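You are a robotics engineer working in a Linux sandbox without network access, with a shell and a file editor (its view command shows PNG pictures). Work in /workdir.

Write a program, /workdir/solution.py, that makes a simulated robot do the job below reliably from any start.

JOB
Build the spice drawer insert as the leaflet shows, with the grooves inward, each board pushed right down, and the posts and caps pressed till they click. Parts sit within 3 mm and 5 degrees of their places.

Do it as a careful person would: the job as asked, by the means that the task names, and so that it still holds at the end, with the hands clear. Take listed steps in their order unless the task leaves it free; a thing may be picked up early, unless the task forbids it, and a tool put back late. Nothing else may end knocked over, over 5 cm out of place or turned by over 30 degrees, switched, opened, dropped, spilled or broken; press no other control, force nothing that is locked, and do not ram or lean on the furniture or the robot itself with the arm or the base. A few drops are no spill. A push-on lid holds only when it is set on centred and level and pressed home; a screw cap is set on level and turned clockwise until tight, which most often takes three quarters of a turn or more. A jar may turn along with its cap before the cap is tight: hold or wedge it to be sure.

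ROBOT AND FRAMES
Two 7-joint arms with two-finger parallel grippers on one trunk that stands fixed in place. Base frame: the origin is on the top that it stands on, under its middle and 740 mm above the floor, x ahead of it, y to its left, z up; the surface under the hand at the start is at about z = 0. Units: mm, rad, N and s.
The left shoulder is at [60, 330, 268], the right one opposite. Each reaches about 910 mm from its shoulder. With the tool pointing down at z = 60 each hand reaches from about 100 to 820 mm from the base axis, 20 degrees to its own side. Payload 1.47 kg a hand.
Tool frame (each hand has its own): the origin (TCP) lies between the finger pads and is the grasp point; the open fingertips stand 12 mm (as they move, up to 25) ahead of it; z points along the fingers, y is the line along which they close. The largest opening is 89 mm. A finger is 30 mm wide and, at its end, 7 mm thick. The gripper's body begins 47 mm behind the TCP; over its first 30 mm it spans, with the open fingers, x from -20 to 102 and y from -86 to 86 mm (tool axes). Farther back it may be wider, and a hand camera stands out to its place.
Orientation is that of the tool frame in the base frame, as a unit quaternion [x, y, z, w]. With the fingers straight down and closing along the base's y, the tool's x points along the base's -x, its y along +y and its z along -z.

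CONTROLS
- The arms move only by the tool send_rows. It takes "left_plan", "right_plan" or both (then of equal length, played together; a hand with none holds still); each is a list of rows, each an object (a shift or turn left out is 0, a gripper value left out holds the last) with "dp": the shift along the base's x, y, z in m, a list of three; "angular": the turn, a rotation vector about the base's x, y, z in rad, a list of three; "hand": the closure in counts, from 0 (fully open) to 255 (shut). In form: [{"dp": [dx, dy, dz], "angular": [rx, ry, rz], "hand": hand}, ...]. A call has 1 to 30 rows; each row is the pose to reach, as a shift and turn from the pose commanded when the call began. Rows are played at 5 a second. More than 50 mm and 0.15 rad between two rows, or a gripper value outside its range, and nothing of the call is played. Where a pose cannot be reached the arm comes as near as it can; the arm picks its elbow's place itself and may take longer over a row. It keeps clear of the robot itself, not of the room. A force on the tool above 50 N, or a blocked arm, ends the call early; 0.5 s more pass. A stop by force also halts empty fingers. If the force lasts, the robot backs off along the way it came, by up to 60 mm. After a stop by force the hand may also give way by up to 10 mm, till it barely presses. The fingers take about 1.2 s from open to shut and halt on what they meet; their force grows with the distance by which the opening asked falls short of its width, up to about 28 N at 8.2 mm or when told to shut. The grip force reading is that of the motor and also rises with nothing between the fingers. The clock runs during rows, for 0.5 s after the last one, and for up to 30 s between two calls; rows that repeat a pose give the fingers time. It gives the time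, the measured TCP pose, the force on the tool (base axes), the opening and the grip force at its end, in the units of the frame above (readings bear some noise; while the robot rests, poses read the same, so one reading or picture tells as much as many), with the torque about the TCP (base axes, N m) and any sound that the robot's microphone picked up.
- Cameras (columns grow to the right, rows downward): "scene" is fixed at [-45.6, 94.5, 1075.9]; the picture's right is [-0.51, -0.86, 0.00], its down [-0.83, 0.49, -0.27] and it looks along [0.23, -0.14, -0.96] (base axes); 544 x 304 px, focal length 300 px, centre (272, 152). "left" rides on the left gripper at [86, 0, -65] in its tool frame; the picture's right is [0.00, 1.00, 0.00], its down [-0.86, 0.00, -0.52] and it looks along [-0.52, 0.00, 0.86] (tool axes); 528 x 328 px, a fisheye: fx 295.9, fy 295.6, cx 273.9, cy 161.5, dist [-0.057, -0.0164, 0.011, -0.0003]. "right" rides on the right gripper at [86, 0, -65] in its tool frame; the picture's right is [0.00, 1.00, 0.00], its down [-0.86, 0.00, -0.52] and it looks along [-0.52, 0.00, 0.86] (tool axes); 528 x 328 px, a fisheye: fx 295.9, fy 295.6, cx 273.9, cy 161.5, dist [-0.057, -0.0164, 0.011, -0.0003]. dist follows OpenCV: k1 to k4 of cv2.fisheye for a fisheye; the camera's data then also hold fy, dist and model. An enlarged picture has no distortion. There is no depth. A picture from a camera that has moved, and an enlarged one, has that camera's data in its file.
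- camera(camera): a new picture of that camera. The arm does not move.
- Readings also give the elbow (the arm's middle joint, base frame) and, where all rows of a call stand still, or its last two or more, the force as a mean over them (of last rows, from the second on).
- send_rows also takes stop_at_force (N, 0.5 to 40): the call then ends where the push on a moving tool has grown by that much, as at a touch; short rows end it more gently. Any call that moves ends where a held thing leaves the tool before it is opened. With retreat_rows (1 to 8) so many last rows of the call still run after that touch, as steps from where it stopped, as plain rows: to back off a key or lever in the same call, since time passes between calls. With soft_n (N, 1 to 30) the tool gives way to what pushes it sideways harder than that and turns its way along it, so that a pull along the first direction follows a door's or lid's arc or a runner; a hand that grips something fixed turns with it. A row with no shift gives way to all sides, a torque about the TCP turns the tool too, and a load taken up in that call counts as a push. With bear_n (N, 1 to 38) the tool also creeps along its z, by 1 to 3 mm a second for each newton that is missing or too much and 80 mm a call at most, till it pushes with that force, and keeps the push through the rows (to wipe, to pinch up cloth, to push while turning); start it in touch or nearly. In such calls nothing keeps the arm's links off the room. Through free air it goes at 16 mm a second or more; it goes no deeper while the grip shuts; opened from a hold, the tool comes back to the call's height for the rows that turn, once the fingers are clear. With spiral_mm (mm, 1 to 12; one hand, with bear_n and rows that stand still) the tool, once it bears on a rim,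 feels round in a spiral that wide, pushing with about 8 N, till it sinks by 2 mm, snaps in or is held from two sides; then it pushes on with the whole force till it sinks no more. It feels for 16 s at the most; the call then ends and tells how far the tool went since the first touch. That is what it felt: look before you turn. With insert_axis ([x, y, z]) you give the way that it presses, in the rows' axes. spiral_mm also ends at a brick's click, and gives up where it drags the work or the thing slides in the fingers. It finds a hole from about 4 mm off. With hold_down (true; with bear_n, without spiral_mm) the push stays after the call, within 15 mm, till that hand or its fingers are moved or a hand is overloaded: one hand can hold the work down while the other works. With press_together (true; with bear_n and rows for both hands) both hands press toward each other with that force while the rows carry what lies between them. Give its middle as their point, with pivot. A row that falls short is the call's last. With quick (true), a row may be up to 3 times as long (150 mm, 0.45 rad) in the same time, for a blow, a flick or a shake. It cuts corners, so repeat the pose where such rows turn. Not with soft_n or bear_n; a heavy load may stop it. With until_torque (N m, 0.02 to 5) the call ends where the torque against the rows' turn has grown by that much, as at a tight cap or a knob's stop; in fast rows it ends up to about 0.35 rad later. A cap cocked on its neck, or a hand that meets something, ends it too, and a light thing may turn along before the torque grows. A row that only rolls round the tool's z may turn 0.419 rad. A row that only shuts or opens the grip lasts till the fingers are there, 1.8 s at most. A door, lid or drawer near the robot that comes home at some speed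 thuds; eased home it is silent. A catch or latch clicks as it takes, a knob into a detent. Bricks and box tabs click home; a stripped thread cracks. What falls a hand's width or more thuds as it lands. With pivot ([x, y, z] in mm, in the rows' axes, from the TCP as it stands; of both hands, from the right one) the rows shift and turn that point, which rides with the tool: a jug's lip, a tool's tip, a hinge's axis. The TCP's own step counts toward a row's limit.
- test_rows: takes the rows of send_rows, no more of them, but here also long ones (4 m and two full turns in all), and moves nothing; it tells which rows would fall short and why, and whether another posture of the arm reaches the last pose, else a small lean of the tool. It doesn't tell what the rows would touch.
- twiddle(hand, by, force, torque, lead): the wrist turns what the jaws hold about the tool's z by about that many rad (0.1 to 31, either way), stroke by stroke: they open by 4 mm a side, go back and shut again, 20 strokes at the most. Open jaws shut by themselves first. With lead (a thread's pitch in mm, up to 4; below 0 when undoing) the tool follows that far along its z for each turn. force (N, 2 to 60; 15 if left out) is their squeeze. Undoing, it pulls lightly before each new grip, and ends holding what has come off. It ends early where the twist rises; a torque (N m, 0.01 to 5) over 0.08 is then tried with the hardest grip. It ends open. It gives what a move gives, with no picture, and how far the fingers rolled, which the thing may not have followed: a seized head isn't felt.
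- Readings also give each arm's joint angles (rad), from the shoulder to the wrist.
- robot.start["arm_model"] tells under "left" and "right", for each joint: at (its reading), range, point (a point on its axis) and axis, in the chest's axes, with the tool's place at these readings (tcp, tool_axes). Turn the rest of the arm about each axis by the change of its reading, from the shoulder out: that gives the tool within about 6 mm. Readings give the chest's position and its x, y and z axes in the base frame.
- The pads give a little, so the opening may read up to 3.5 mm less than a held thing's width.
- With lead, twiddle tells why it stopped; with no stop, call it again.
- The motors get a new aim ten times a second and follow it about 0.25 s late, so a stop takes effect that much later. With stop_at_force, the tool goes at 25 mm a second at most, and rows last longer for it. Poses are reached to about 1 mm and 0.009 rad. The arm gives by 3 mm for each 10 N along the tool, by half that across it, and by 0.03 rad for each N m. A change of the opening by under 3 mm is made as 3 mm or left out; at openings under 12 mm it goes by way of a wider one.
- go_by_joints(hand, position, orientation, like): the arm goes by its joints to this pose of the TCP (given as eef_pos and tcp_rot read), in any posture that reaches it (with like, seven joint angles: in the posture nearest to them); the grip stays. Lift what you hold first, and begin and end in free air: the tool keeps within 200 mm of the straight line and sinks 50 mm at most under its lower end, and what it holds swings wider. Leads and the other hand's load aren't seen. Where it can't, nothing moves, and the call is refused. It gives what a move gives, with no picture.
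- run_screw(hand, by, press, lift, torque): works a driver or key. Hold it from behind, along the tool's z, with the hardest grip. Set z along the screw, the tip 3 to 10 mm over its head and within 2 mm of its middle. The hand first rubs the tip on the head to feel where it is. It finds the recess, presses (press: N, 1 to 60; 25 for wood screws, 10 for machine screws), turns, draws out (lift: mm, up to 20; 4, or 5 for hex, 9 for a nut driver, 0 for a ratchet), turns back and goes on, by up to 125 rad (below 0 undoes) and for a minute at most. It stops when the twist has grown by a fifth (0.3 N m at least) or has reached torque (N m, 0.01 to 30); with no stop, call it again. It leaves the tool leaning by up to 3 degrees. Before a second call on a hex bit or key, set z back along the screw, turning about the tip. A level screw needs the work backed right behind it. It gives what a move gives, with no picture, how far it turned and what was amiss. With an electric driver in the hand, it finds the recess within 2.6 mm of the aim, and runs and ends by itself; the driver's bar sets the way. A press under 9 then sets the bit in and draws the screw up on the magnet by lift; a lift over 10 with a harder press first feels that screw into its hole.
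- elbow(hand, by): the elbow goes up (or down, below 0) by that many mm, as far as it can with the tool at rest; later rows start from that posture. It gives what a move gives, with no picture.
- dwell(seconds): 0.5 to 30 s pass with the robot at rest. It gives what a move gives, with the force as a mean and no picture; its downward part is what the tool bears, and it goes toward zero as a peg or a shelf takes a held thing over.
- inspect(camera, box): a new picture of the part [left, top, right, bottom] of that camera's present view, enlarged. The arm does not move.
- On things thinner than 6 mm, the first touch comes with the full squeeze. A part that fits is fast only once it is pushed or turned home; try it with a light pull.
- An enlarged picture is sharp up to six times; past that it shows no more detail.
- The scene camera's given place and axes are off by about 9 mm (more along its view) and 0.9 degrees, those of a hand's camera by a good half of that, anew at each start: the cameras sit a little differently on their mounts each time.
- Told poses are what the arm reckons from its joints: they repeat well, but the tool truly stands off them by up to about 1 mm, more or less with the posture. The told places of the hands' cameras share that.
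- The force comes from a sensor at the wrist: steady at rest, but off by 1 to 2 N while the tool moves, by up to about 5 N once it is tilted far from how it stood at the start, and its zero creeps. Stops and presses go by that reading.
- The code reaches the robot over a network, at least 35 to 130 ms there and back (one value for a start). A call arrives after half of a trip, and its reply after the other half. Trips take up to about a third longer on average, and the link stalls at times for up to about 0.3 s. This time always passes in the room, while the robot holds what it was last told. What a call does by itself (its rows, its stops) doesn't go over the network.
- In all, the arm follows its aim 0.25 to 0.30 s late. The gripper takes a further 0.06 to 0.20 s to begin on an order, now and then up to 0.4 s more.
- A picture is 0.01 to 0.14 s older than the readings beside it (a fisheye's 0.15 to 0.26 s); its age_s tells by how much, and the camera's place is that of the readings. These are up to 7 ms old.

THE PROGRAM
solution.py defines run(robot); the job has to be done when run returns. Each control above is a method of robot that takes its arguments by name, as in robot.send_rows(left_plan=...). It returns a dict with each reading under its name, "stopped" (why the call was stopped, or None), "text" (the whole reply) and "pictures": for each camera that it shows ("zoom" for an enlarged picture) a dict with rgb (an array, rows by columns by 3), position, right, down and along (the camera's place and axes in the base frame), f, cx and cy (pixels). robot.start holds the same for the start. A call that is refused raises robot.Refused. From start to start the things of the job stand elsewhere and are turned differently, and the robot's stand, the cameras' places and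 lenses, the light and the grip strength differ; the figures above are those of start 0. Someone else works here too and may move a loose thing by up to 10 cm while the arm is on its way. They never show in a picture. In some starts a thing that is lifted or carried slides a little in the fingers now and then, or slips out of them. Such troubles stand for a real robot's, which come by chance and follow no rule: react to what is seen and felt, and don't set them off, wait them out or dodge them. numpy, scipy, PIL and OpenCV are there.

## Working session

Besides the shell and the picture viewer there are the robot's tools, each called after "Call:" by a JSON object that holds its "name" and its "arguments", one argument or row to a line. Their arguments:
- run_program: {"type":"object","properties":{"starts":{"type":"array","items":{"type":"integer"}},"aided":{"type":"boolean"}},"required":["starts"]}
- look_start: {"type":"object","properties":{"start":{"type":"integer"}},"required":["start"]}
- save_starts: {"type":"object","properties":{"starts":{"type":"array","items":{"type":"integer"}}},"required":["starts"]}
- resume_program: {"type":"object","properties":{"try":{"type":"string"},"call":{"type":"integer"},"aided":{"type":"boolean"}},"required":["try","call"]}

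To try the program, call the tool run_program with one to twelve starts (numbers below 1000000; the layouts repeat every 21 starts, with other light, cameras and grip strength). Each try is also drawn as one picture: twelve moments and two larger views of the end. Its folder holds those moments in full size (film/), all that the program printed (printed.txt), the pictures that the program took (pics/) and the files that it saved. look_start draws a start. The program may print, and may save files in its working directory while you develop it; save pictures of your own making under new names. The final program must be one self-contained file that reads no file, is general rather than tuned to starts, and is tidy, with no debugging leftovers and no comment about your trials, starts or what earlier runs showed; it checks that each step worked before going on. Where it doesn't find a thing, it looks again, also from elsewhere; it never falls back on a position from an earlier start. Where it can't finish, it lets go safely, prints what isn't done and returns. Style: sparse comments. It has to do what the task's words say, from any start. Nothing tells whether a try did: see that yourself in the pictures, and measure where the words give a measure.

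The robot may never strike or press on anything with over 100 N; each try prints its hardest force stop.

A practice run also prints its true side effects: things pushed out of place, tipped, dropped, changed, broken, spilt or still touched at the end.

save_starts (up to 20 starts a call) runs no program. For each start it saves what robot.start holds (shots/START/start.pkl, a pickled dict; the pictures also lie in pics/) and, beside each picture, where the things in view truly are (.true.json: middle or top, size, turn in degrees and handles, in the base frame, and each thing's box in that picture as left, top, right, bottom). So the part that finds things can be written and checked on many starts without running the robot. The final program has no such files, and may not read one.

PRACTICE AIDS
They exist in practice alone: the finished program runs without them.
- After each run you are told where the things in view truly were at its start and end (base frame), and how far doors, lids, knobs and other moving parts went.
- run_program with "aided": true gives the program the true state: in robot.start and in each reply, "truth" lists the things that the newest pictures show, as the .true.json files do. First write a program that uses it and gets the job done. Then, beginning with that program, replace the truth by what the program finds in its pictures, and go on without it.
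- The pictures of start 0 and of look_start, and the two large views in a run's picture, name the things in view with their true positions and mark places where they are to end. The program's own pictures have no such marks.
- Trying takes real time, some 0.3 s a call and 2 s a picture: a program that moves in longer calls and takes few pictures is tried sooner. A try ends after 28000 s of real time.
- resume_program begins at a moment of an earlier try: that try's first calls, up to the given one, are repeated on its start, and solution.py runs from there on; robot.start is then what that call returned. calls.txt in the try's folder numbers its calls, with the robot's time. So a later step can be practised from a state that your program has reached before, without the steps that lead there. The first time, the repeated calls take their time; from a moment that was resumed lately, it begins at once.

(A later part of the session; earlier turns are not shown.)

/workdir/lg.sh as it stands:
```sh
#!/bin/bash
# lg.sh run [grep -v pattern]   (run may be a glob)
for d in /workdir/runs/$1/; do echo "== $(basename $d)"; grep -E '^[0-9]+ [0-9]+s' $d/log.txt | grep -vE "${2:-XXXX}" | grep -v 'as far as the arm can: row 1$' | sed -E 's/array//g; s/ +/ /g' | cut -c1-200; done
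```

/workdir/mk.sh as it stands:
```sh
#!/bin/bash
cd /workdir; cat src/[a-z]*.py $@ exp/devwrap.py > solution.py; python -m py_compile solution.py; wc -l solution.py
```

```bash
cd /workdir; ./lg.sh 060_start46 'press|track|align|held'; ./lg.sh 061_start51 'press|track|align|held'
```

```text
== 060_start46
334 0s STEP 3 post
396 431s lower -2.8 [ 0.2 -0.1 -0.2] [0.02 0.07 0.03] False
396 431s drag post [156. 275.87 0. ] False 180 [-14.76 -83.71 0. ]
402 438s dragged [141.8 195.07 32.27] [ 0.3 0. -0.1]
411 448s plan right post 2 [ 3.1 3. 20.1] [141. 191.] [-100. 25. 0.] [-92. 25. 0.]
418 458s examine post 0 None
418 458s SETBACK a post is not where it was
420 461s right hand out of reach, approached as far as the arm can: row 7 (row 7: the arm would meet the other arm; short by 7.0 mm and 0.0 rad)
453 503s base [-0.02 -0.69 0. ] 0.1 [1.0, 1.0, 1.0]
453 503s loose [('capC', 4), ('long dividerB', 2), ('long sideB', 2), ('postL', 1), ('short dividerB', 3), ('short sideB', 2)]
453 503s STEP 3 post
459 520s plan left post 7 [10.2 9.6 20. ] [161. 159.] [180. 45. -0.] [118. 45. 0.]
465 529s examine post 1 (([-0.1 , -4.44, 0. ]), 6.4)
471 536s grip post 75 74.9 [-0.04 -0.17 0.01] [ 0. -0.1 -0.1]
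479 553s lower 20.3 [ 0.3 0.2 -0.3] [-0.02 -0.04 -0.07] False
486 564s plan right post 0 [0. 0.5 0.2] [ 329. -156.] [-152. -30. 0.] [-92. 60. 0.]
491 569s examine post 1 (([-0.37, 1.2 , -0. ]), 0.8)
498 577s grip post 22 22.1 [-0.59 0.04 -0.07] [-0.2 0.5 0.1]
504 589s lower 16.1 [-0.2 -0.2 0.7] [0.06 0. 0. ] False
508 592s plan right post 0 [0. 0.6 0.1] [320. -77.] [-92. -0. -0.] [-92. -0. -0.]
513 595s examine post 0 None
513 595s SETBACK a post is not where it was
547 635s base [-0.09 0.1 0. ] -0.0 [0.99, 0.99, 0.99]
547 635s loose [('capC', 4), ('long dividerB', 2), ('long sideB', 2), ('postS', 1), ('short dividerB', 3), ('short sideB', 2)]
547 635s STEP 3 post
549 635s plan right post 0 [1.2 0.6 0.1] [317. -72.] [180. 15. -0.] [178. 15. 0.]
555 659s examine post 0 (([-0.17, -2.61, -0.1 ]), -2.0)
560 665s grip post 22 22.1 [-0.02 -0.63 0.23] [-0.2 0.9 -0.4]
574 678s lower 1.0 [-0.7 0.7 0.3] [-0.07 -0.01 0. ] False
579 682s heard: snap
587 694s real 387 s, cpu 37 s
== 061_start51
312 0s STEP 3 post
378 454s lower 10.0 [0.6 0.3 0.7] [-0.03 0.06 0.04] False
378 454s drag post [138. 245.17 0. ] False 30 [ -9.55 -54.16 0. ]
381 459s dragged [127.81 191.1 50.37] [1.5 4. 8.1]
385 461s plan left post 0 [1.5 3.6 1.1] [120. 181.] [ 50. -22. 0.] [135. 68. -0.]
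391 471s examine post 1 (([1.62, 2.8 , 0. ]), -3.8)
396 478s grip post 22 21.9 [-0.04 -0.41 -0.01] [0.3 0.6 0.2]
402 489s lower 19.8 [0.9 1.2 0.9] [-0.14 0.1 -0.08] False
410 502s plan right post 0 [0. 0.5 0. ] [ 326. -236.] [-135. -0. -0.] [-165. -0. -0.]
415 508s examine post 0 (([-1.07, -0.11, 1.1 ]), -0.2)
420 515s grip post 22 21.9 [ 0.8 -0.37 0.22] [-0.3 -0.1 0.7]
435 529s lower 11.3 [0.3 0.3 0.4] [0. 0. 0.] False
436 532s rub 1.2 0.0 [-2.3 0. 7.7]
437 534s lower 11.3 [-0.1 0.3 1. ] [-0.01 -0.04 -0.01] False
438 537s rub 1.2 0.0 [-0.8 -0.3 6.9]
439 538s lower 11.3 [0. 0.3 1. ] [-0.03 -0.02 0. ] False
440 542s rub 2.2 0.2 [-0.9 -0.2 7.4]
441 543s lower 11.2 [0.3 0.3 0.9] [-0.06 -0.07 -0.01] False
442 546s rub 2.2 -0.1 [-1.4 1. 7. ]
443 548s lower 11.0 [-0.3 0.4 1.1] [-0.02 0.01 -0.01] False
444 551s rub 3.4 -0.1 [ 1.5 -1.7 6.9]
445 552s lower 11.1 [ 0.1 -0.4 1.1] [-0.05 -0.01 -0.01] False
446 556s rub 3.4 1.0 [-1.8 2. 5.7]
447 557s lower 0.8 [0.3 0.6 1.9] [ 0. -0.04 -0.01] False
452 562s heard: snap
460 575s real 244 s, cpu 5 s
```

```bash
cd /workdir && ./lg.sh 061_start51 | sed -n '14,40p'; grep -h "examine post" runs/049_start*/log.txt | awk '{print $5}' | sort | uniq -c; grep -h " rub " runs/049_start*/log.txt | awk '{print $4}' | sort | uniq -c;  grep -h "SETBACK" runs/049_start*/log.txt | cut -d' ' -f4- | cut -c1-60 | sort | uniq -c | sort -rn
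```

```text
420 515s grip post 22 21.9 [ 0.8 -0.37 0.22] [-0.3 -0.1 0.7]
426 519s held post [0 0 1] yaw 0 tilt 0
426 519s track [-1.83 -3.55 0. ] -0.79 0.85
426 519s align [ 0.68 -3.67 -40.95] [ -0.46 -1.03 -11.62]
430 524s held post [1 0 2] yaw 0 tilt 0
430 524s track [-0.49 -0.7 0. ] -0.26 0.79
430 524s align [ 0.37 -0.59 -0.25] [-0.56 -1.02 -7.21]
433 526s held post [1 0 2] yaw 0 tilt 0
433 526s track [ 0.47 -0.85 0. ] -0.08 0.8
433 526s align [ 0.95 -1.63 0.11] [-0.37 -1.44 0.06]
435 529s lower 11.3 [0.3 0.3 0.4] [0. 0. 0.] False
436 532s rub 1.2 0.0 [-2.3 0. 7.7]
437 534s lower 11.3 [-0.1 0.3 1. ] [-0.01 -0.04 -0.01] False
438 537s rub 1.2 0.0 [-0.8 -0.3 6.9]
439 538s lower 11.3 [0. 0.3 1. ] [-0.03 -0.02 0. ] False
440 542s rub 2.2 0.2 [-0.9 -0.2 7.4]
441 543s lower 11.2 [0.3 0.3 0.9] [-0.06 -0.07 -0.01] False
442 546s rub 2.2 -0.1 [-1.4 1. 7. ]
443 548s lower 11.0 [-0.3 0.4 1.1] [-0.02 0.01 -0.01] False
444 551s rub 3.4 -0.1 [ 1.5 -1.7 6.9]
445 552s lower 11.1 [ 0.1 -0.4 1.1] [-0.05 -0.01 -0.01] False
446 556s rub 3.4 1.0 [-1.8 2. 5.7]
447 557s lower 0.8 [0.3 0.6 1.9] [ 0. -0.04 -0.01] False
448 558s press 64.0 [-0.9 1.2 5. ] False [0.2 0.3]
449 559s press 63.9 [-2.2 0. 9.7] False [0.7 0.4]
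450 560s press 63.8 [-3.5 -1.7 14.8] False [0.6 0.7]
451 561s press 63.8 [-2.9 -2. 18.4] False [0.5 0.7]
     10 0
    128 1
     52 1.2
     15 2.2
      9 3.4
      3 4.6
      8 a post slipped out of the fingers
      6 a cap is not where it was
      4 no cap can be taken
      4 a long side stuck on its way down
      4 a board did not enter its grooves
      3 there is no clear way
      2 no post can be taken
      2 a short divider slipped out of the fingers
      2 a post met something above its seat
      2 a post is not where it was
      2 a long divider slipped out of the fingers
      2 a board found no groove
      1 the right arm fell short
      1 the fingers did not close on a post
      1 the fingers did not close on a cap
      1 the base is not where it was
      1 stopped in row 10 (right hand): the force on the tool passed
      1 a post did not go in
      1 a long side met something above its seat
      1 a cap slipped out of the fingers
```

```bash
cd /workdir && ./mk.sh && timeout 280 python -u exp/smoke.py runs/024_start9 82 70 | tail -8; timeout 250 python -u exp/smoke.py runs/049_start50 84 | tail -5
```

```text
2248 solution.py
drag cap [ 288. -654.    0.] False 30 [21.65 12.5   0.  ]
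drag long divider [ 314.75 -188.46   11.32] True 0 [-17.03  62.73   0.  ]
drag True True
hand over
ok 17 763 calls 9 s
ok 17 681 calls 7 s
```

Call:
{"name": "run_program", "arguments": {
  "starts": [52,53,54,55,56,59,60,61,70,71,78,79],
  "aided": true
}}

```text
start 52: the program ran to its end; ended at 1099 s after 983 calls; force stops 1, the hardest at 51 N; side effects: none; picture: runs/062_start52/film.png
truly, at the start (base frame, mm): insert base middle [282.0, -166.0, 6.0], turned -93.0 degrees; long side middle [310.0, 55.0, 28.0], turned 0.0 degrees; short side middle [275.0, -380.0, 28.0], turned 0.0 degrees; long divider middle [310.0, 125.0, 25.0], turned 0.0 degrees; long side middle [310.0, 20.0, 28.0], turned 0.0 degrees; short side middle [275.0, -415.0, 28.0], turned -180.0 degrees; long divider middle [310.0, 90.0, 25.0], turned 0.0 degrees; short divider middle [275.0, -450.0, 25.0], turned 0.0 degrees; short divider middle [275.0, -485.0, 25.0], turned 0.0 degrees; short divider middle [275.0, -520.0, 25.0], turned 0.0 degrees; corner post middle [124.0, 203.0, 11.0], turned -170.0 degrees; post cap middle [66.0, -607.0, 8.0], turned 87.0 degrees; corner post middle [260.0, 190.0, 39.0], turned -90.0 degrees; post cap middle [266.0, -575.0, 8.0], turned 89.0 degrees; corner post middle [321.0, 245.0, 11.0], turned 180.0 degrees; post cap middle [425.0, -461.0, 8.0], turned -80.0 degrees
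truly, at the end (base frame, mm): insert base middle [307.0, -166.0, 6.0], turned -93.0 degrees; long side middle [402.0, -170.0, 40.0], turned -93.0 degrees; short side middle [314.0, -31.0, 40.0], turned -3.0 degrees; long divider middle [339.0, -167.0, 37.0], turned 87.0 degrees; long side middle [211.0, -162.0, 40.0], turned 87.0 degrees; short side middle [300.0, -301.0, 40.0], turned 177.0 degrees; long divider middle [275.0, -164.0, 37.0], turned 87.0 degrees; short divider middle [303.0, -233.0, 37.0], turned -2.0 degrees; short divider middle [307.0, -166.0, 37.0], turned -3.0 degrees; short divider middle [311.0, -98.0, 37.0], turned -2.0 degrees; corner post middle [205.0, -296.0, 39.0], turned -93.0 degrees; post cap middle [219.0, -26.0, 76.0], turned -171.0 degrees; corner post middle [219.0, -26.0, 39.0], turned -3.0 degrees; post cap middle [395.0, -306.0, 76.0], turned 175.0 degrees; corner post middle [395.0, -306.0, 39.0], turned 87.0 degrees; post cap middle [205.0, -296.0, 76.0], turned -97.0 degrees
setback: stopped in row 1 (right hand): the force on the tool passed its limit at 51 N (the readings are from after the stop); the commanded pose is now the measured one
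the insert is built

start 53: the program ran to its end; ended at 1974 s after 1548 calls; force stops 0; side effects: none; picture: runs/062_start53/film.png
truly, at the start (base frame, mm): insert base middle [330.0, -167.0, 6.0], turned -90.0 degrees; long side middle [310.0, 55.0, 28.0], turned 0.0 degrees; short side middle [275.0, -380.0, 28.0], turned 0.0 degrees; long divider middle [310.0, 125.0, 25.0], turned 0.0 degrees; long side middle [310.0, 20.0, 28.0], turned 0.0 degrees; short side middle [275.0, -415.0, 28.0], turned -180.0 degrees; long divider middle [310.0, 90.0, 25.0], turned 0.0 degrees; short divider middle [275.0, -450.0, 25.0], turned 0.0 degrees; short divider middle [275.0, -485.0, 25.0], turned 0.0 degrees; short divider middle [275.0, -520.0, 25.0], turned 0.0 degrees; corner post middle [182.0, 328.0, 11.0], turned 103.0 degrees; post cap middle [-6.0, -559.0, 8.0], turned -139.0 degrees; corner post middle [260.0, 190.0, 39.0], turned -90.0 degrees; post cap middle [153.0, -578.0, 8.0], turned 47.0 degrees; corner post middle [347.0, 292.0, 11.0], turned 158.0 degrees; post cap middle [327.0, -600.0, 8.0], turned -4.0 degrees
truly, at the end (base frame, mm): insert base middle [331.0, -174.0, 6.0], turned -90.0 degrees; long side middle [426.0, -173.0, 40.0], turned -90.0 degrees; short side middle [330.0, -39.0, 40.0], turned 0.0 degrees; long divider middle [362.0, -173.0, 37.0], turned 90.0 degrees; long side middle [236.0, -175.0, 40.0], turned 90.0 degrees; short side middle [331.0, -309.0, 40.0], turned -180.0 degrees; long divider middle [298.0, -174.0, 37.0], turned 90.0 degrees; short divider middle [331.0, -242.0, 37.0], turned 1.0 degrees; short divider middle [330.0, -174.0, 37.0], turned 0.0 degrees; short divider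 middle [330.0, -106.0, 37.0], turned 1.0 degrees; corner post middle [426.0, -309.0, 39.0], turned -180.0 degrees; post cap middle [236.0, -309.0, 76.0], turned -49.0 degrees; corner post middle [235.0, -39.0, 39.0], turned -90.0 degrees; post cap middle [235.0, -39.0, 76.0], turned 166.0 degrees; corner post middle [236.0, -309.0, 39.0], turned 90.0 degrees; post cap middle [425.0, -39.0, 76.0], turned -33.0 degrees
setback: there is no clear way
setback: a long side slipped out of the fingers
setback: a long side is not where it was
setback: a long side is not where it was
setback: a long side is not where it was
setback: a long side is not where it was
setback: a long side slipped out of the fingers
setback: the fingers did not close on a cap
setback: a cap is not where it was
the insert is built

start 54: the program ran to its end; ended at 1147 s after 998 calls; force stops 0; side effects: none; picture: runs/062_start54/film.png
truly, at the start (base frame, mm): insert base middle [292.0, -177.0, 6.0], turned -104.0 degrees; long side middle [360.0, 55.0, 28.0], turned 0.0 degrees; short side middle [325.0, -380.0, 28.0], turned 0.0 degrees; long divider middle [360.0, 125.0, 25.0], turned 0.0 degrees; long side middle [360.0, 20.0, 28.0], turned 0.0 degrees; short side middle [325.0, -415.0, 28.0], turned -180.0 degrees; long divider middle [360.0, 90.0, 25.0], turned 0.0 degrees; short divider middle [325.0, -450.0, 25.0], turned 0.0 degrees; short divider middle [325.0, -485.0, 25.0], turned 0.0 degrees; short divider middle [325.0, -520.0, 25.0], turned 0.0 degrees; corner post middle [175.0, 250.0, 11.0], turned 27.0 degrees; post cap middle [253.0, -636.0, 8.0], turned -73.0 degrees; corner post middle [310.0, 190.0, 39.0], turned -90.0 degrees; post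 cap middle [413.0, -680.0, 8.0], turned 82.0 degrees; corner post middle [299.0, 291.0, 11.0], turned -71.0 degrees; post cap middle [515.0, -584.0, 8.0], turned 178.0 degrees
truly, at the end (base frame, mm): insert base middle [321.0, -182.0, 6.0], turned -103.0 degrees; long side middle [414.0, -203.0, 40.0], turned -103.0 degrees; short side middle [351.0, -50.0, 40.0], turned -13.0 degrees; long divider middle [352.0, -189.0, 37.0], turned 77.0 degrees; long side middle [229.0, -161.0, 40.0], turned 77.0 degrees; short side middle [291.0, -314.0, 40.0], turned 167.0 degrees; long divider middle [290.0, -174.0, 37.0], turned 77.0 degrees; short divider middle [321.0, -182.0, 37.0], turned -13.0 degrees; short divider middle [336.0, -116.0, 37.0], turned -13.0 degrees; short divider middle [305.0, -248.0, 37.0], turned -13.0 degrees; corner post middle [444.0, -72.0, 39.0], turned 77.0 degrees; post cap middle [199.0, -293.0, 76.0], turned -57.0 degrees; corner post middle [259.0, -29.0, 39.0], turned -103.0 degrees; post cap middle [444.0, -72.0, 76.0], turned 96.0 degrees; corner post middle [384.0, -335.0, 39.0], turned 77.0 degrees; post cap middle [384.0, -335.0, 76.0], turned 165.0 degrees
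the insert is built

start 55: the program ran to its end; ended at 1388 s after 1181 calls; force stops 0; side effects: none; picture: runs/062_start55/film.png
truly, at the start (base frame, mm): insert base middle [311.0, -182.0, 6.0], turned -91.0 degrees; long side middle [310.0, 55.0, 28.0], turned 0.0 degrees; short side middle [275.0, -380.0, 28.0], turned 0.0 degrees; long divider middle [310.0, 125.0, 25.0], turned 0.0 degrees; long side middle [310.0, 20.0, 28.0], turned 0.0 degrees; short side middle [275.0, -415.0, 28.0], turned -180.0 degrees; long divider middle [310.0, 90.0, 25.0], turned 0.0 degrees; short divider middle [275.0, -450.0, 25.0], turned 0.0 degrees; short divider middle [275.0, -485.0, 25.0], turned 0.0 degrees; short divider middle [275.0, -520.0, 25.0], turned 0.0 degrees; corner post middle [55.0, 190.0, 11.0], turned 9.0 degrees; post cap middle [109.0, -570.0, 8.0], turned 132.0 degrees; corner post middle [260.0, 190.0, 39.0], turned -90.0 degrees; post cap middle [181.0, -594.0, 8.0], turned -95.0 degrees; corner post middle [270.0, 303.0, 11.0], turned -177.0 degrees; post cap middle [457.0, -594.0, 8.0], turned -77.0 degrees
truly, at the end (base frame, mm): insert base middle [308.0, -183.0, 6.0], turned -91.0 degrees; long side middle [403.0, -184.0, 40.0], turned -91.0 degrees; short side middle [309.0, -48.0, 40.0], turned -1.0 degrees; long divider middle [340.0, -183.0, 37.0], turned 89.0 degrees; long side middle [213.0, -182.0, 40.0], turned 89.0 degrees; short side middle [307.0, -318.0, 40.0], turned 180.0 degrees; long divider middle [276.0, -183.0, 37.0], turned 89.0 degrees; short divider middle [307.0, -250.0, 37.0], turned -1.0 degrees; short divider middle [309.0, -183.0, 37.0], turned 0.0 degrees; short divider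 middle [310.0, -115.0, 37.0], turned -1.0 degrees; corner post middle [404.0, -49.0, 39.0], turned 89.0 degrees; post cap middle [404.0, -49.0, 76.0], turned -106.0 degrees; corner post middle [214.0, -47.0, 39.0], turned -90.0 degrees; post cap middle [214.0, -47.0, 76.0], turned 79.0 degrees; corner post middle [212.0, -317.0, 39.0], turned -90.0 degrees; post cap middle [212.0, -317.0, 76.0], turned -77.0 degrees
setback: a post slipped out of the fingers
setback: a post slipped out of the fingers
setback: a board found no groove
the insert is built

start 56: the program ran to its end; ended at 1137 s after 993 calls; force stops 0; side effects: none; picture: runs/062_start56/film.png
truly, at the start (base frame, mm): insert base middle [318.0, -188.0, 6.0], turned -78.0 degrees; long side middle [310.0, 55.0, 28.0], turned 0.0 degrees; short side middle [275.0, -380.0, 28.0], turned 0.0 degrees; long divider middle [310.0, 125.0, 25.0], turned 0.0 degrees; long side middle [310.0, 20.0, 28.0], turned 0.0 degrees; short side middle [275.0, -415.0, 28.0], turned -180.0 degrees; long divider middle [310.0, 90.0, 25.0], turned 0.0 degrees; short divider middle [275.0, -450.0, 25.0], turned 0.0 degrees; short divider middle [275.0, -485.0, 25.0], turned 0.0 degrees; short divider middle [275.0, -520.0, 25.0], turned 0.0 degrees; corner post middle [123.0, 170.0, 11.0], turned 125.0 degrees; post cap middle [103.0, -598.0, 8.0], turned 40.0 degrees; corner post middle [399.0, 305.0, 11.0], turned -4.0 degrees; post cap middle [274.0, -637.0, 8.0], turned -139.0 degrees; corner post middle [524.0, 139.0, 11.0], turned 86.0 degrees; post cap middle [339.0, -582.0, 8.0], turned -96.0 degrees
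truly, at the end (base frame, mm): insert base middle [317.0, -189.0, 6.0], turned -78.0 degrees; long side middle [410.0, -169.0, 40.0], turned -78.0 degrees; short side middle [288.0, -57.0, 40.0], turned 12.0 degrees; long divider middle [349.0, -182.0, 37.0], turned 103.0 degrees; long side middle [224.0, -210.0, 40.0], turned 102.0 degrees; short side middle [347.0, -321.0, 40.0], turned -168.0 degrees; long divider middle [287.0, -196.0, 37.0], turned 103.0 degrees; short divider middle [333.0, -255.0, 37.0], turned 13.0 degrees; short divider middle [318.0, -190.0, 37.0], turned 13.0 degrees; short divider middle [303.0, -124.0, 37.0], turned 13.0 degrees; corner post middle [439.0, -301.0, 39.0], turned -168.0 degrees; post cap middle [195.0, -78.0, 76.0], turned -157.0 degrees; corner post middle [254.0, -342.0, 39.0], turned -78.0 degrees; post cap middle [439.0, -301.0, 76.0], turned -7.0 degrees; corner post middle [381.0, -37.0, 39.0], turned -78.0 degrees; post cap middle [381.0, -37.0, 76.0], turned -56.0 degrees
setback: the fingers did not close on a post
the insert is built

start 59: the program ran to its end; ended at 1487 s after 1299 calls; force stops 0; side effects: none; picture: runs/062_start59/film.png
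truly, at the start (base frame, mm): insert base middle [292.0, -188.0, 6.0], turned -85.0 degrees; long side middle [310.0, 55.0, 28.0], turned 0.0 degrees; short side middle [275.0, -380.0, 28.0], turned 0.0 degrees; long divider middle [310.0, 125.0, 25.0], turned 0.0 degrees; long side middle [310.0, 20.0, 28.0], turned 0.0 degrees; short side middle [275.0, -415.0, 28.0], turned -180.0 degrees; long divider middle [310.0, 90.0, 25.0], turned 0.0 degrees; short divider middle [275.0, -450.0, 25.0], turned 0.0 degrees; short divider middle [275.0, -485.0, 25.0], turned 0.0 degrees; short divider middle [275.0, -520.0, 25.0], turned 0.0 degrees; corner post middle [58.0, 165.0, 11.0], turned -157.0 degrees; post cap middle [150.0, -649.0, 8.0], turned 23.0 degrees; corner post middle [232.0, 273.0, 11.0], turned -83.0 degrees; post cap middle [264.0, -633.0, 8.0], turned 107.0 degrees; corner post middle [318.0, 252.0, 11.0], turned -171.0 degrees; post cap middle [250.0, -718.0, 8.0], turned -112.0 degrees
truly, at the end (base frame, mm): insert base middle [291.0, -188.0, 6.0], turned -86.0 degrees; long side middle [386.0, -180.0, 40.0], turned -86.0 degrees; short side middle [280.0, -53.0, 40.0], turned 4.0 degrees; long divider middle [322.0, -185.0, 37.0], turned 94.0 degrees; long side middle [195.0, -194.0, 40.0], turned 94.0 degrees; short side middle [300.0, -323.0, 40.0], turned -176.0 degrees; long divider middle [258.0, -190.0, 37.0], turned 94.0 degrees; short divider middle [295.0, -255.0, 37.0], turned 4.0 degrees; short divider middle [290.0, -187.0, 37.0], turned 4.0 degrees; short divider middle [285.0, -120.0, 37.0], turned 4.0 degrees; corner post middle [375.0, -46.0, 39.0], turned 4.0 degrees; post cap middle [186.0, -60.0, 76.0], turned 159.0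 degrees; corner post middle [395.0, -315.0, 39.0], turned 94.0 degrees; post cap middle [206.0, -329.0, 76.0], turned 110.0 degrees; corner post middle [186.0, -60.0, 39.0], turned -86.0 degrees; post cap middle [375.0, -46.0, 76.0], turned -176.0 degrees
setback: a post slipped out of the fingers
setback: stopped in row 12 (left hand): the arm was blocked (arm near the robot's body); the commanded pose is now the measured one
setback: a long side slipped out of the fingers
setback: the fingers did not close on a cap
the insert is built

start 60: the program ran to its end; ended at 2239 s after 1839 calls; force stops 0; side effects: none; picture: runs/062_start60/film.png
truly, at the start (base frame, mm): insert base middle [291.0, -187.0, 6.0], turned -102.0 degrees; long side middle [310.0, 55.0, 28.0], turned 0.0 degrees; short side middle [275.0, -380.0, 28.0], turned 0.0 degrees; long divider middle [310.0, 125.0, 25.0], turned 0.0 degrees; long side middle [310.0, 20.0, 28.0], turned 0.0 degrees; short side middle [275.0, -415.0, 28.0], turned -180.0 degrees; long divider middle [310.0, 90.0, 25.0], turned 0.0 degrees; short divider middle [275.0, -450.0, 25.0], turned 0.0 degrees; short divider middle [275.0, -485.0, 25.0], turned 0.0 degrees; short divider middle [275.0, -520.0, 25.0], turned 0.0 degrees; corner post middle [205.0, 267.0, 11.0], turned 148.0 degrees; post cap middle [149.0, -583.0, 8.0], turned 78.0 degrees; corner post middle [320.0, 283.0, 11.0], turned -79.0 degrees; post cap middle [395.0, -662.0, 8.0], turned 0.0 degrees; corner post middle [502.0, 286.0, 11.0], turned -95.0 degrees; post cap middle [288.0, -559.0, 8.0], turned 171.0 degrees
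truly, at the end (base frame, mm): insert base middle [321.0, -193.0, 6.0], turned -102.0 degrees; long side middle [415.0, -212.0, 40.0], turned -102.0 degrees; short side middle [349.0, -61.0, 40.0], turned -12.0 degrees; long divider middle [352.0, -199.0, 37.0], turned 78.0 degrees; long side middle [228.0, -173.0, 40.0], turned 78.0 degrees; short side middle [294.0, -326.0, 40.0], turned 168.0 degrees; long divider middle [289.0, -186.0, 37.0], turned -102.0 degrees; short divider middle [307.0, -259.0, 37.0], turned -11.0 degrees; short divider middle [320.0, -193.0, 37.0], turned -12.0 degrees; short divider middle [334.0, -126.0, 37.0], turned -12.0 degrees; corner post middle [386.0, -345.0, 39.0], turned -102.0 degrees; post cap middle [256.0, -41.0, 76.0], turned -160.0 degrees; corner post middle [442.0, -81.0, 39.0], turned -12.0 degrees; post cap middle [386.0, -345.0, 76.0], turned 3.0 degrees; corner post middle [201.0, -305.0, 39.0], turned 78.0 degrees; post cap middle [442.0, -81.0, 76.0], turned -178.0 degrees
truly, parts that move: black screws bin turns from 0 (shut) to 42 (open) degrees: -0 at the start, -0 to -0 on the way, -0 at the end; short screws bin turns from 0 (shut) to 42 (open) degrees: -0 at the start, -0 to -0 on the way, -0 at the end
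setback: a short side slipped out of the fingers
setback: a short side is not where it was
setback: the fingers met something on the way to a short side
setback: no short side can be taken
setback: a long divider slipped out of the fingers
setback: the fingers did not close on a cap
setback: a cap slipped out of the fingers
setback: a cap is not where it was
setback: a cap is not where it was
setback: a cap is not where it was
setback: no cap can be taken
setback: a cap is not where it was
the insert is built

start 61: the program ran to its end; ended at 1311 s after 1136 calls; force stops 0; side effects: none; picture: runs/062_start61/film.png
truly, at the start (base frame, mm): insert base middle [318.0, -178.0, 6.0], turned 164.0 degrees; long side middle [360.0, 55.0, 28.0], turned 0.0 degrees; short side middle [325.0, -380.0, 28.0], turned 0.0 degrees; long divider middle [360.0, 125.0, 25.0], turned 0.0 degrees; long side middle [360.0, 20.0, 28.0], turned 0.0 degrees; short side middle [325.0, -415.0, 28.0], turned -180.0 degrees; long divider middle [360.0, 90.0, 25.0], turned 0.0 degrees; short divider middle [325.0, -450.0, 25.0], turned 0.0 degrees; short divider middle [325.0, -485.0, 25.0], turned 0.0 degrees; short divider middle [325.0, -520.0, 25.0], turned 0.0 degrees; corner post middle [122.0, 209.0, 11.0], turned 164.0 degrees; post cap middle [190.0, -655.0, 8.0], turned -81.0 degrees; corner post middle [310.0, 190.0, 39.0], turned -90.0 degrees; post cap middle [296.0, -654.0, 8.0], turned 163.0 degrees; corner post middle [285.0, 262.0, 11.0], turned 51.0 degrees; post cap middle [474.0, -644.0, 8.0], turned -134.0 degrees
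truly, at the end (base frame, mm): insert base middle [318.0, -178.0, 6.0], turned 165.0 degrees; long side middle [293.0, -270.0, 40.0], turned 165.0 degrees; short side middle [187.0, -142.0, 40.0], turned 75.0 degrees; long divider middle [327.0, -148.0, 37.0], turned -15.0 degrees; long side middle [344.0, -86.0, 40.0], turned -15.0 degrees; short side middle [448.0, -214.0, 40.0], turned -105.0 degrees; long divider middle [310.0, -210.0, 37.0], turned 165.0 degrees; short divider middle [318.0, -178.0, 37.0], turned 75.0 degrees; short divider middle [252.0, -161.0, 37.0], turned 75.0 degrees; short divider middle [384.0, -197.0, 37.0], turned 75.0 degrees; corner post middle [473.0, -123.0, 39.0], turned 164.0 degrees; post cap middle [423.0, -306.0, 76.0], turned 25.0 degrees; corner post middle [162.0, -234.0, 39.0], turned 165.0 degrees; post cap middle [162.0, -234.0, 76.0], turned 178.0 degrees; corner post middle [213.0, -51.0, 39.0], turned 75.0 degrees; post cap middle [473.0, -123.0, 76.0], turned -105.0 degrees
setback: a post slipped out of the fingers
setback: a short divider slipped out of the fingers
setback: a cap is not where it was
the insert is built

start 70: the program ran to its end; ended at 3210 s after 2531 calls; force stops 0; side effects: none; picture: runs/062_start70/film.png
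truly, at the start (base frame, mm): insert base middle [276.0, -190.0, 6.0], turned -4.0 degrees; long side middle [310.0, 55.0, 28.0], turned 0.0 degrees; short side middle [275.0, -380.0, 28.0], turned 0.0 degrees; long divider middle [310.0, 125.0, 25.0], turned 0.0 degrees; long side middle [310.0, 20.0, 28.0], turned 0.0 degrees; short side middle [275.0, -415.0, 28.0], turned -180.0 degrees; long divider middle [310.0, 90.0, 25.0], turned 0.0 degrees; short divider middle [275.0, -450.0, 25.0], turned 0.0 degrees; short divider middle [275.0, -485.0, 25.0], turned 0.0 degrees; short divider middle [275.0, -520.0, 25.0], turned 0.0 degrees; corner post middle [7.0, 148.0, 11.0], turned -108.0 degrees; post cap middle [265.0, -690.0, 8.0], turned -65.0 degrees; corner post middle [198.0, 312.0, 11.0], turned -141.0 degrees; post cap middle [179.0, -569.0, 8.0], turned -78.0 degrees; corner post middle [318.0, 322.0, 11.0], turned -166.0 degrees; post cap middle [270.0, -570.0, 8.0], turned -166.0 degrees
truly, at the end (base frame, mm): insert base middle [285.0, -129.0, 6.0], turned -4.0 degrees; long side middle [278.0, -224.0, 40.0], turned 176.0 degrees; short side middle [150.0, -119.0, 40.0], turned 86.0 degrees; long divider middle [287.0, -96.0, 37.0], turned -4.0 degrees; long side middle [292.0, -33.0, 40.0], turned -4.0 degrees; short side middle [420.0, -138.0, 40.0], turned -94.0 degrees; long divider middle [282.0, -160.0, 37.0], turned -4.0 degrees; short divider middle [352.0, -132.0, 37.0], turned 86.0 degrees; short divider middle [284.0, -129.0, 37.0], turned 86.0 degrees; short divider middle [217.0, -124.0, 37.0], turned -94.0 degrees; corner post middle [157.0, -24.0, 39.0], turned -94.0 degrees; post cap middle [143.0, -214.0, 76.0], turned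 -69.0 degrees; corner post middle [413.0, -233.0, 39.0], turned 176.0 degrees; post cap middle [413.0, -233.0, 76.0], turned -21.0 degrees; corner post middle [143.0, -214.0, 39.0], turned -94.0 degrees; post cap middle [427.0, -44.0, 76.0], turned -35.0 degrees
setback: a post slipped out of the fingers
setback: a post was not felt on its seat
setback: a post was not felt on its seat
setback: a post slipped out of the fingers
setback: a post slipped out of the fingers
setback: a post did not go in
setback: a post did not go in
setback: a board did not enter its grooves
setback: a board found no groove
setback: a board found no groove
setback: a board found no groove
setback: a board found no groove
setback: a board found no groove
setback: a short divider slipped out of the fingers
setback: a short divider is not where it was
setback: a cap is not where it was
setback: a cap is not where it was
setback: a cap is not where it was
setback: a cap is not where it was
setback: a cap is not where it was
setback: a cap slipped out of the fingers
setback: a cap is not where it was
setback: a cap is not where it was
setback: a cap is not where it was
setback: a cap is not where it was
setback: a cap is not where it was
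gave up: a cap is not where it was
not fitted: 1 x cap

start 71: the program ran to its end; ended at 1456 s after 1795 calls; force stops 0; side effects: none; picture: runs/062_start71/film.png
truly, at the start (base frame, mm): insert base middle [250.0, -188.0, 6.0], turned -93.0 degrees; long side middle [310.0, 55.0, 28.0], turned 0.0 degrees; short side middle [275.0, -380.0, 28.0], turned 0.0 degrees; long divider middle [310.0, 125.0, 25.0], turned 0.0 degrees; long side middle [310.0, 20.0, 28.0], turned 0.0 degrees; short side middle [275.0, -415.0, 28.0], turned -180.0 degrees; long divider middle [310.0, 90.0, 25.0], turned 0.0 degrees; short divider middle [275.0, -450.0, 25.0], turned 0.0 degrees; short divider middle [275.0, -485.0, 25.0], turned 0.0 degrees; short divider middle [275.0, -520.0, 25.0], turned 0.0 degrees; corner post middle [200.0, 190.0, 39.0], turned -90.0 degrees; post cap middle [237.0, -642.0, 8.0], turned -116.0 degrees; corner post middle [219.0, 272.0, 11.0], turned -13.0 degrees; post cap middle [361.0, -646.0, 8.0], turned 80.0 degrees; corner post middle [322.0, 245.0, 11.0], turned -6.0 degrees; post cap middle [404.0, -567.0, 8.0], turned -125.0 degrees
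truly, at the end (base frame, mm): insert base middle [268.0, -192.0, 6.0], turned -92.0 degrees; long side middle [364.0, -196.0, 40.0], turned -92.0 degrees; short side middle [273.0, -58.0, 40.0], turned -2.0 degrees; long divider middle [301.0, -193.0, 37.0], turned 88.0 degrees; long side middle [173.0, -188.0, 40.0], turned 88.0 degrees; short side middle [264.0, -328.0, 40.0], turned 178.0 degrees; long divider middle [237.0, -191.0, 37.0], turned 88.0 degrees; short divider middle [266.0, -260.0, 37.0], turned -2.0 degrees; short divider middle [268.0, -192.0, 37.0], turned -2.0 degrees; short divider middle [270.0, -125.0, 37.0], turned -2.0 degrees; corner post middle [179.0, -54.0, 39.0], turned -92.0 degrees; post cap middle [179.0, -54.0, 76.0], turned 72.0 degrees; corner post middle [358.0, -331.0, 39.0], turned 178.0 degrees; post cap middle [358.0, -331.0, 76.0], turned 164.0 degrees; corner post middle [168.0, -324.0, 39.0], turned 89.0 degrees; post cap middle [168.0, -324.0, 76.0], turned 66.0 degrees
truly, parts that move: black screws bin turns from 0 (shut) to 42 (open) degrees: -0 at the start, -0 to -0 on the way, -0 at the end; short screws bin turns from 0 (shut) to 42 (open) degrees: -0 at the start, -0 to -0 on the way, -0 at the end
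setback: a post slipped out of the fingers
setback: the right hand cannot get to its place
setback: the right hand cannot get to its place
the insert is built

start 78: the program ran to its end; ended at 1390 s after 1231 calls; force stops 1, the hardest at 50 N; side effects: none; picture: runs/062_start78/film.png
truly, at the start (base frame, mm): insert base middle [244.0, -191.0, 6.0], turned -94.0 degrees; long side middle [310.0, 55.0, 28.0], turned 0.0 degrees; short side middle [275.0, -380.0, 28.0], turned 0.0 degrees; long divider middle [310.0, 125.0, 25.0], turned 0.0 degrees; long side middle [310.0, 20.0, 28.0], turned 0.0 degrees; short side middle [275.0, -415.0, 28.0], turned -180.0 degrees; long divider middle [310.0, 90.0, 25.0], turned 0.0 degrees; short divider middle [275.0, -450.0, 25.0], turned 0.0 degrees; short divider middle [275.0, -485.0, 25.0], turned 0.0 degrees; short divider middle [275.0, -520.0, 25.0], turned 0.0 degrees; post cap middle [139.0, -464.0, 8.0], turned 74.0 degrees; post cap middle [222.0, -695.0, 8.0], turned 154.0 degrees; corner post middle [305.0, 270.0, 11.0], turned 155.0 degrees; post cap middle [301.0, -651.0, 8.0], turned 103.0 degrees; corner post middle [380.0, 190.0, 39.0], turned -90.0 degrees; post cap middle [250.0, -559.0, 8.0], turned -72.0 degrees
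truly, at the end (base frame, mm): insert base middle [282.0, -194.0, 6.0], turned -94.0 degrees; long side middle [377.0, -199.0, 40.0], turned -94.0 degrees; short side middle [289.0, -58.0, 40.0], turned -4.0 degrees; long divider middle [313.0, -195.0, 37.0], turned 87.0 degrees; long side middle [187.0, -188.0, 40.0], turned 86.0 degrees; short side middle [273.0, -329.0, 40.0], turned 176.0 degrees; long divider middle [249.0, -191.0, 37.0], turned 87.0 degrees; short divider middle [276.0, -261.0, 37.0], turned -3.0 degrees; short divider middle [281.0, -193.0, 37.0], turned -3.0 degrees; short divider middle [285.0, -125.0, 37.0], turned -3.0 degrees; corner post middle [368.0, -334.0, 39.0], turned -94.0 degrees; post cap middle [179.0, -322.0, 76.0], turned 160.0 degrees; corner post middle [385.0, -65.0, 39.0], turned 86.0 degrees; post cap middle [385.0, -65.0, 76.0], turned 174.0 degrees; corner post middle [179.0, -322.0, 39.0], turned 86.0 degrees; post cap middle [195.0, -53.0, 76.0], turned -154.0 degrees
setback: there is no clear way
setback: a long divider slipped out of the fingers
setback: stopped in row 1 (right hand): the force on the tool passed its limit at 50 N (the readings are from after the stop); the commanded pose is now the measured one
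the insert is built

start 79: the program ran to its end; ended at 1260 s after 1103 calls; force stops 0; side effects: none; picture: runs/062_start79/film.png
truly, at the start (base frame, mm): insert base middle [292.0, -201.0, 6.0], turned -4.0 degrees; long side middle [310.0, 55.0, 28.0], turned 0.0 degrees; short side middle [275.0, -380.0, 28.0], turned 0.0 degrees; long divider middle [310.0, 125.0, 25.0], turned 0.0 degrees; long side middle [310.0, 20.0, 28.0], turned 0.0 degrees; short side middle [275.0, -415.0, 28.0], turned -180.0 degrees; long divider middle [310.0, 90.0, 25.0], turned 0.0 degrees; short divider middle [275.0, -450.0, 25.0], turned 0.0 degrees; short divider middle [275.0, -485.0, 25.0], turned 0.0 degrees; short divider middle [275.0, -520.0, 25.0], turned 0.0 degrees; corner post middle [67.0, 184.0, 11.0], turned -57.0 degrees; corner post middle [345.0, 335.0, 11.0], turned -111.0 degrees; post cap middle [205.0, -592.0, 8.0], turned -76.0 degrees; corner post middle [395.0, 243.0, 11.0], turned 160.0 degrees; post cap middle [193.0, -641.0, 8.0], turned 64.0 degrees; corner post middle [380.0, 190.0, 39.0], turned -90.0 degrees
truly, at the end (base frame, mm): insert base middle [294.0, -174.0, 6.0], turned -1.0 degrees; long side middle [293.0, -269.0, 40.0], turned 179.0 degrees; short side middle [159.0, -171.0, 40.0], turned 89.0 degrees; long divider middle [294.0, -206.0, 37.0], turned -1.0 degrees; long side middle [296.0, -79.0, 40.0], turned -1.0 degrees; short side middle [430.0, -176.0, 40.0], turned -91.0 degrees; long divider middle [295.0, -142.0, 37.0], turned -1.0 degrees; short divider middle [362.0, -175.0, 37.0], turned 89.0 degrees; short divider middle [294.0, -174.0, 37.0], turned 89.0 degrees; short divider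 middle [227.0, -173.0, 37.0], turned 89.0 degrees; corner post middle [161.0, -77.0, 39.0], turned -91.0 degrees; post cap middle [428.0, -271.0, 76.0], turned -58.0 degrees; corner post middle [428.0, -271.0, 39.0], turned 89.0 degrees; post cap middle [161.0, -77.0, 76.0], turned 103.0 degrees; corner post middle [431.0, -81.0, 39.0], turned 179.0 degrees; post cap middle [431.0, -81.0, 76.0], turned -125.0 degrees
setback: the fingers did not close on a post
setback: a long divider stuck on its way down
setback: the base is not where it was
the insert is built
```

```bash
cd /workdir; grep -n "STEP\|SETBACK" runs/062_start70/log.txt | cut -c1-110 | awk 'NR<=75'
```

```text
5:88 110s STEP 0 post
26:181 245s SETBACK a post slipped out of the fingers
29:215 285s STEP 1 post
33:223 309s SETBACK a post was not felt on its seat
36:257 348s STEP 1 post
40:265 371s SETBACK a post was not felt on its seat
67:419 580s STEP 0 post
73:442 610s SETBACK a post slipped out of the fingers
77:475 649s STEP 0 post
97:531 724s STEP 1 post
103:550 750s SETBACK a post slipped out of the fingers
107:583 791s STEP 1 post
129:647 891s STEP 2 post
156:733 1003s STEP 3 post
195:827 1144s SETBACK a post did not go in
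196:828 1146s STEP 3 post
226:875 1216s SETBACK a post did not go in
227:876 1218s STEP 3 post
248:916 1262s STEP 4 long side
276:980 1329s STEP 5 long side
286:994 1344s STEP 5 long side
304:1028 1377s SETBACK a board did not enter its grooves
305:1029 1379s STEP 5 long side
335:1094 1447s STEP 6 short side
357:1145 1502s STEP 7 short side
367:1159 1517s STEP 7 short side
387:1208 1572s STEP 8 long divider
397:1222 1586s STEP 8 long divider
421:1274 1640s STEP 9 long divider
431:1288 1654s STEP 9 long divider
451:1338 1707s STEP 10 short divider
461:1352 1722s STEP 10 short divider
473:1387 1762s SETBACK a board found no groove
474:1388 1763s STEP 10 short divider
499:1434 1814s STEP 11 short divider
508:1447 1828s STEP 11 short divider
520:1482 1866s SETBACK a board found no groove
521:1483 1867s STEP 11 short divider
537:1515 1902s SETBACK a board found no groove
538:1516 1904s STEP 11 short divider
559:1552 1942s SETBACK a board found no groove
564:1565 1954s STEP 11 short divider
585:1601 1992s SETBACK a board found no groove
590:1612 2007s STEP 11 short divider
594:1627 2020s SETBACK a short divider slipped out of the fingers
604:1676 2091s STEP 11 short divider
613:1693 2126s SETBACK a short divider is not where it was
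622:1750 2211s STEP 11 short divider
634:1797 2284s STEP 11 short divider
671:1864 2356s STEP 12 short divider
681:1881 2379s STEP 12 short divider
701:1930 2432s STEP 13 cap
710:1943 2447s STEP 13 cap
713:1950 2452s SETBACK a cap is not where it was
716:1984 2492s STEP 13 cap
732:2041 2547s STEP 14 cap
754:2085 2603s STEP 15 cap
773:2119 2642s STEP 16 cap
776:2126 2649s SETBACK a cap is not where it was
779:2160 2693s STEP 16 cap
782:2167 2711s SETBACK a cap is not where it was
785:2201 2754s STEP 16 cap
788:2208 2773s SETBACK a cap is not where it was
792:2241 2814s STEP 16 cap
795:2248 2829s SETBACK a cap is not where it was
798:2282 2869s STEP 16 cap
804:2322 2906s SETBACK a cap slipped out of the fingers
809:2356 2947s STEP 16 cap
812:2363 2964s SETBACK a cap is not where it was
815:2398 3008s STEP 16 cap
818:2405 3026s SETBACK a cap is not where it was
821:2439 3065s STEP 16 cap
824:2446 3084s SETBACK a cap is not where it was
828:2479 3124s STEP 16 cap
831:2486 3142s SETBACK a cap is not where it was
```

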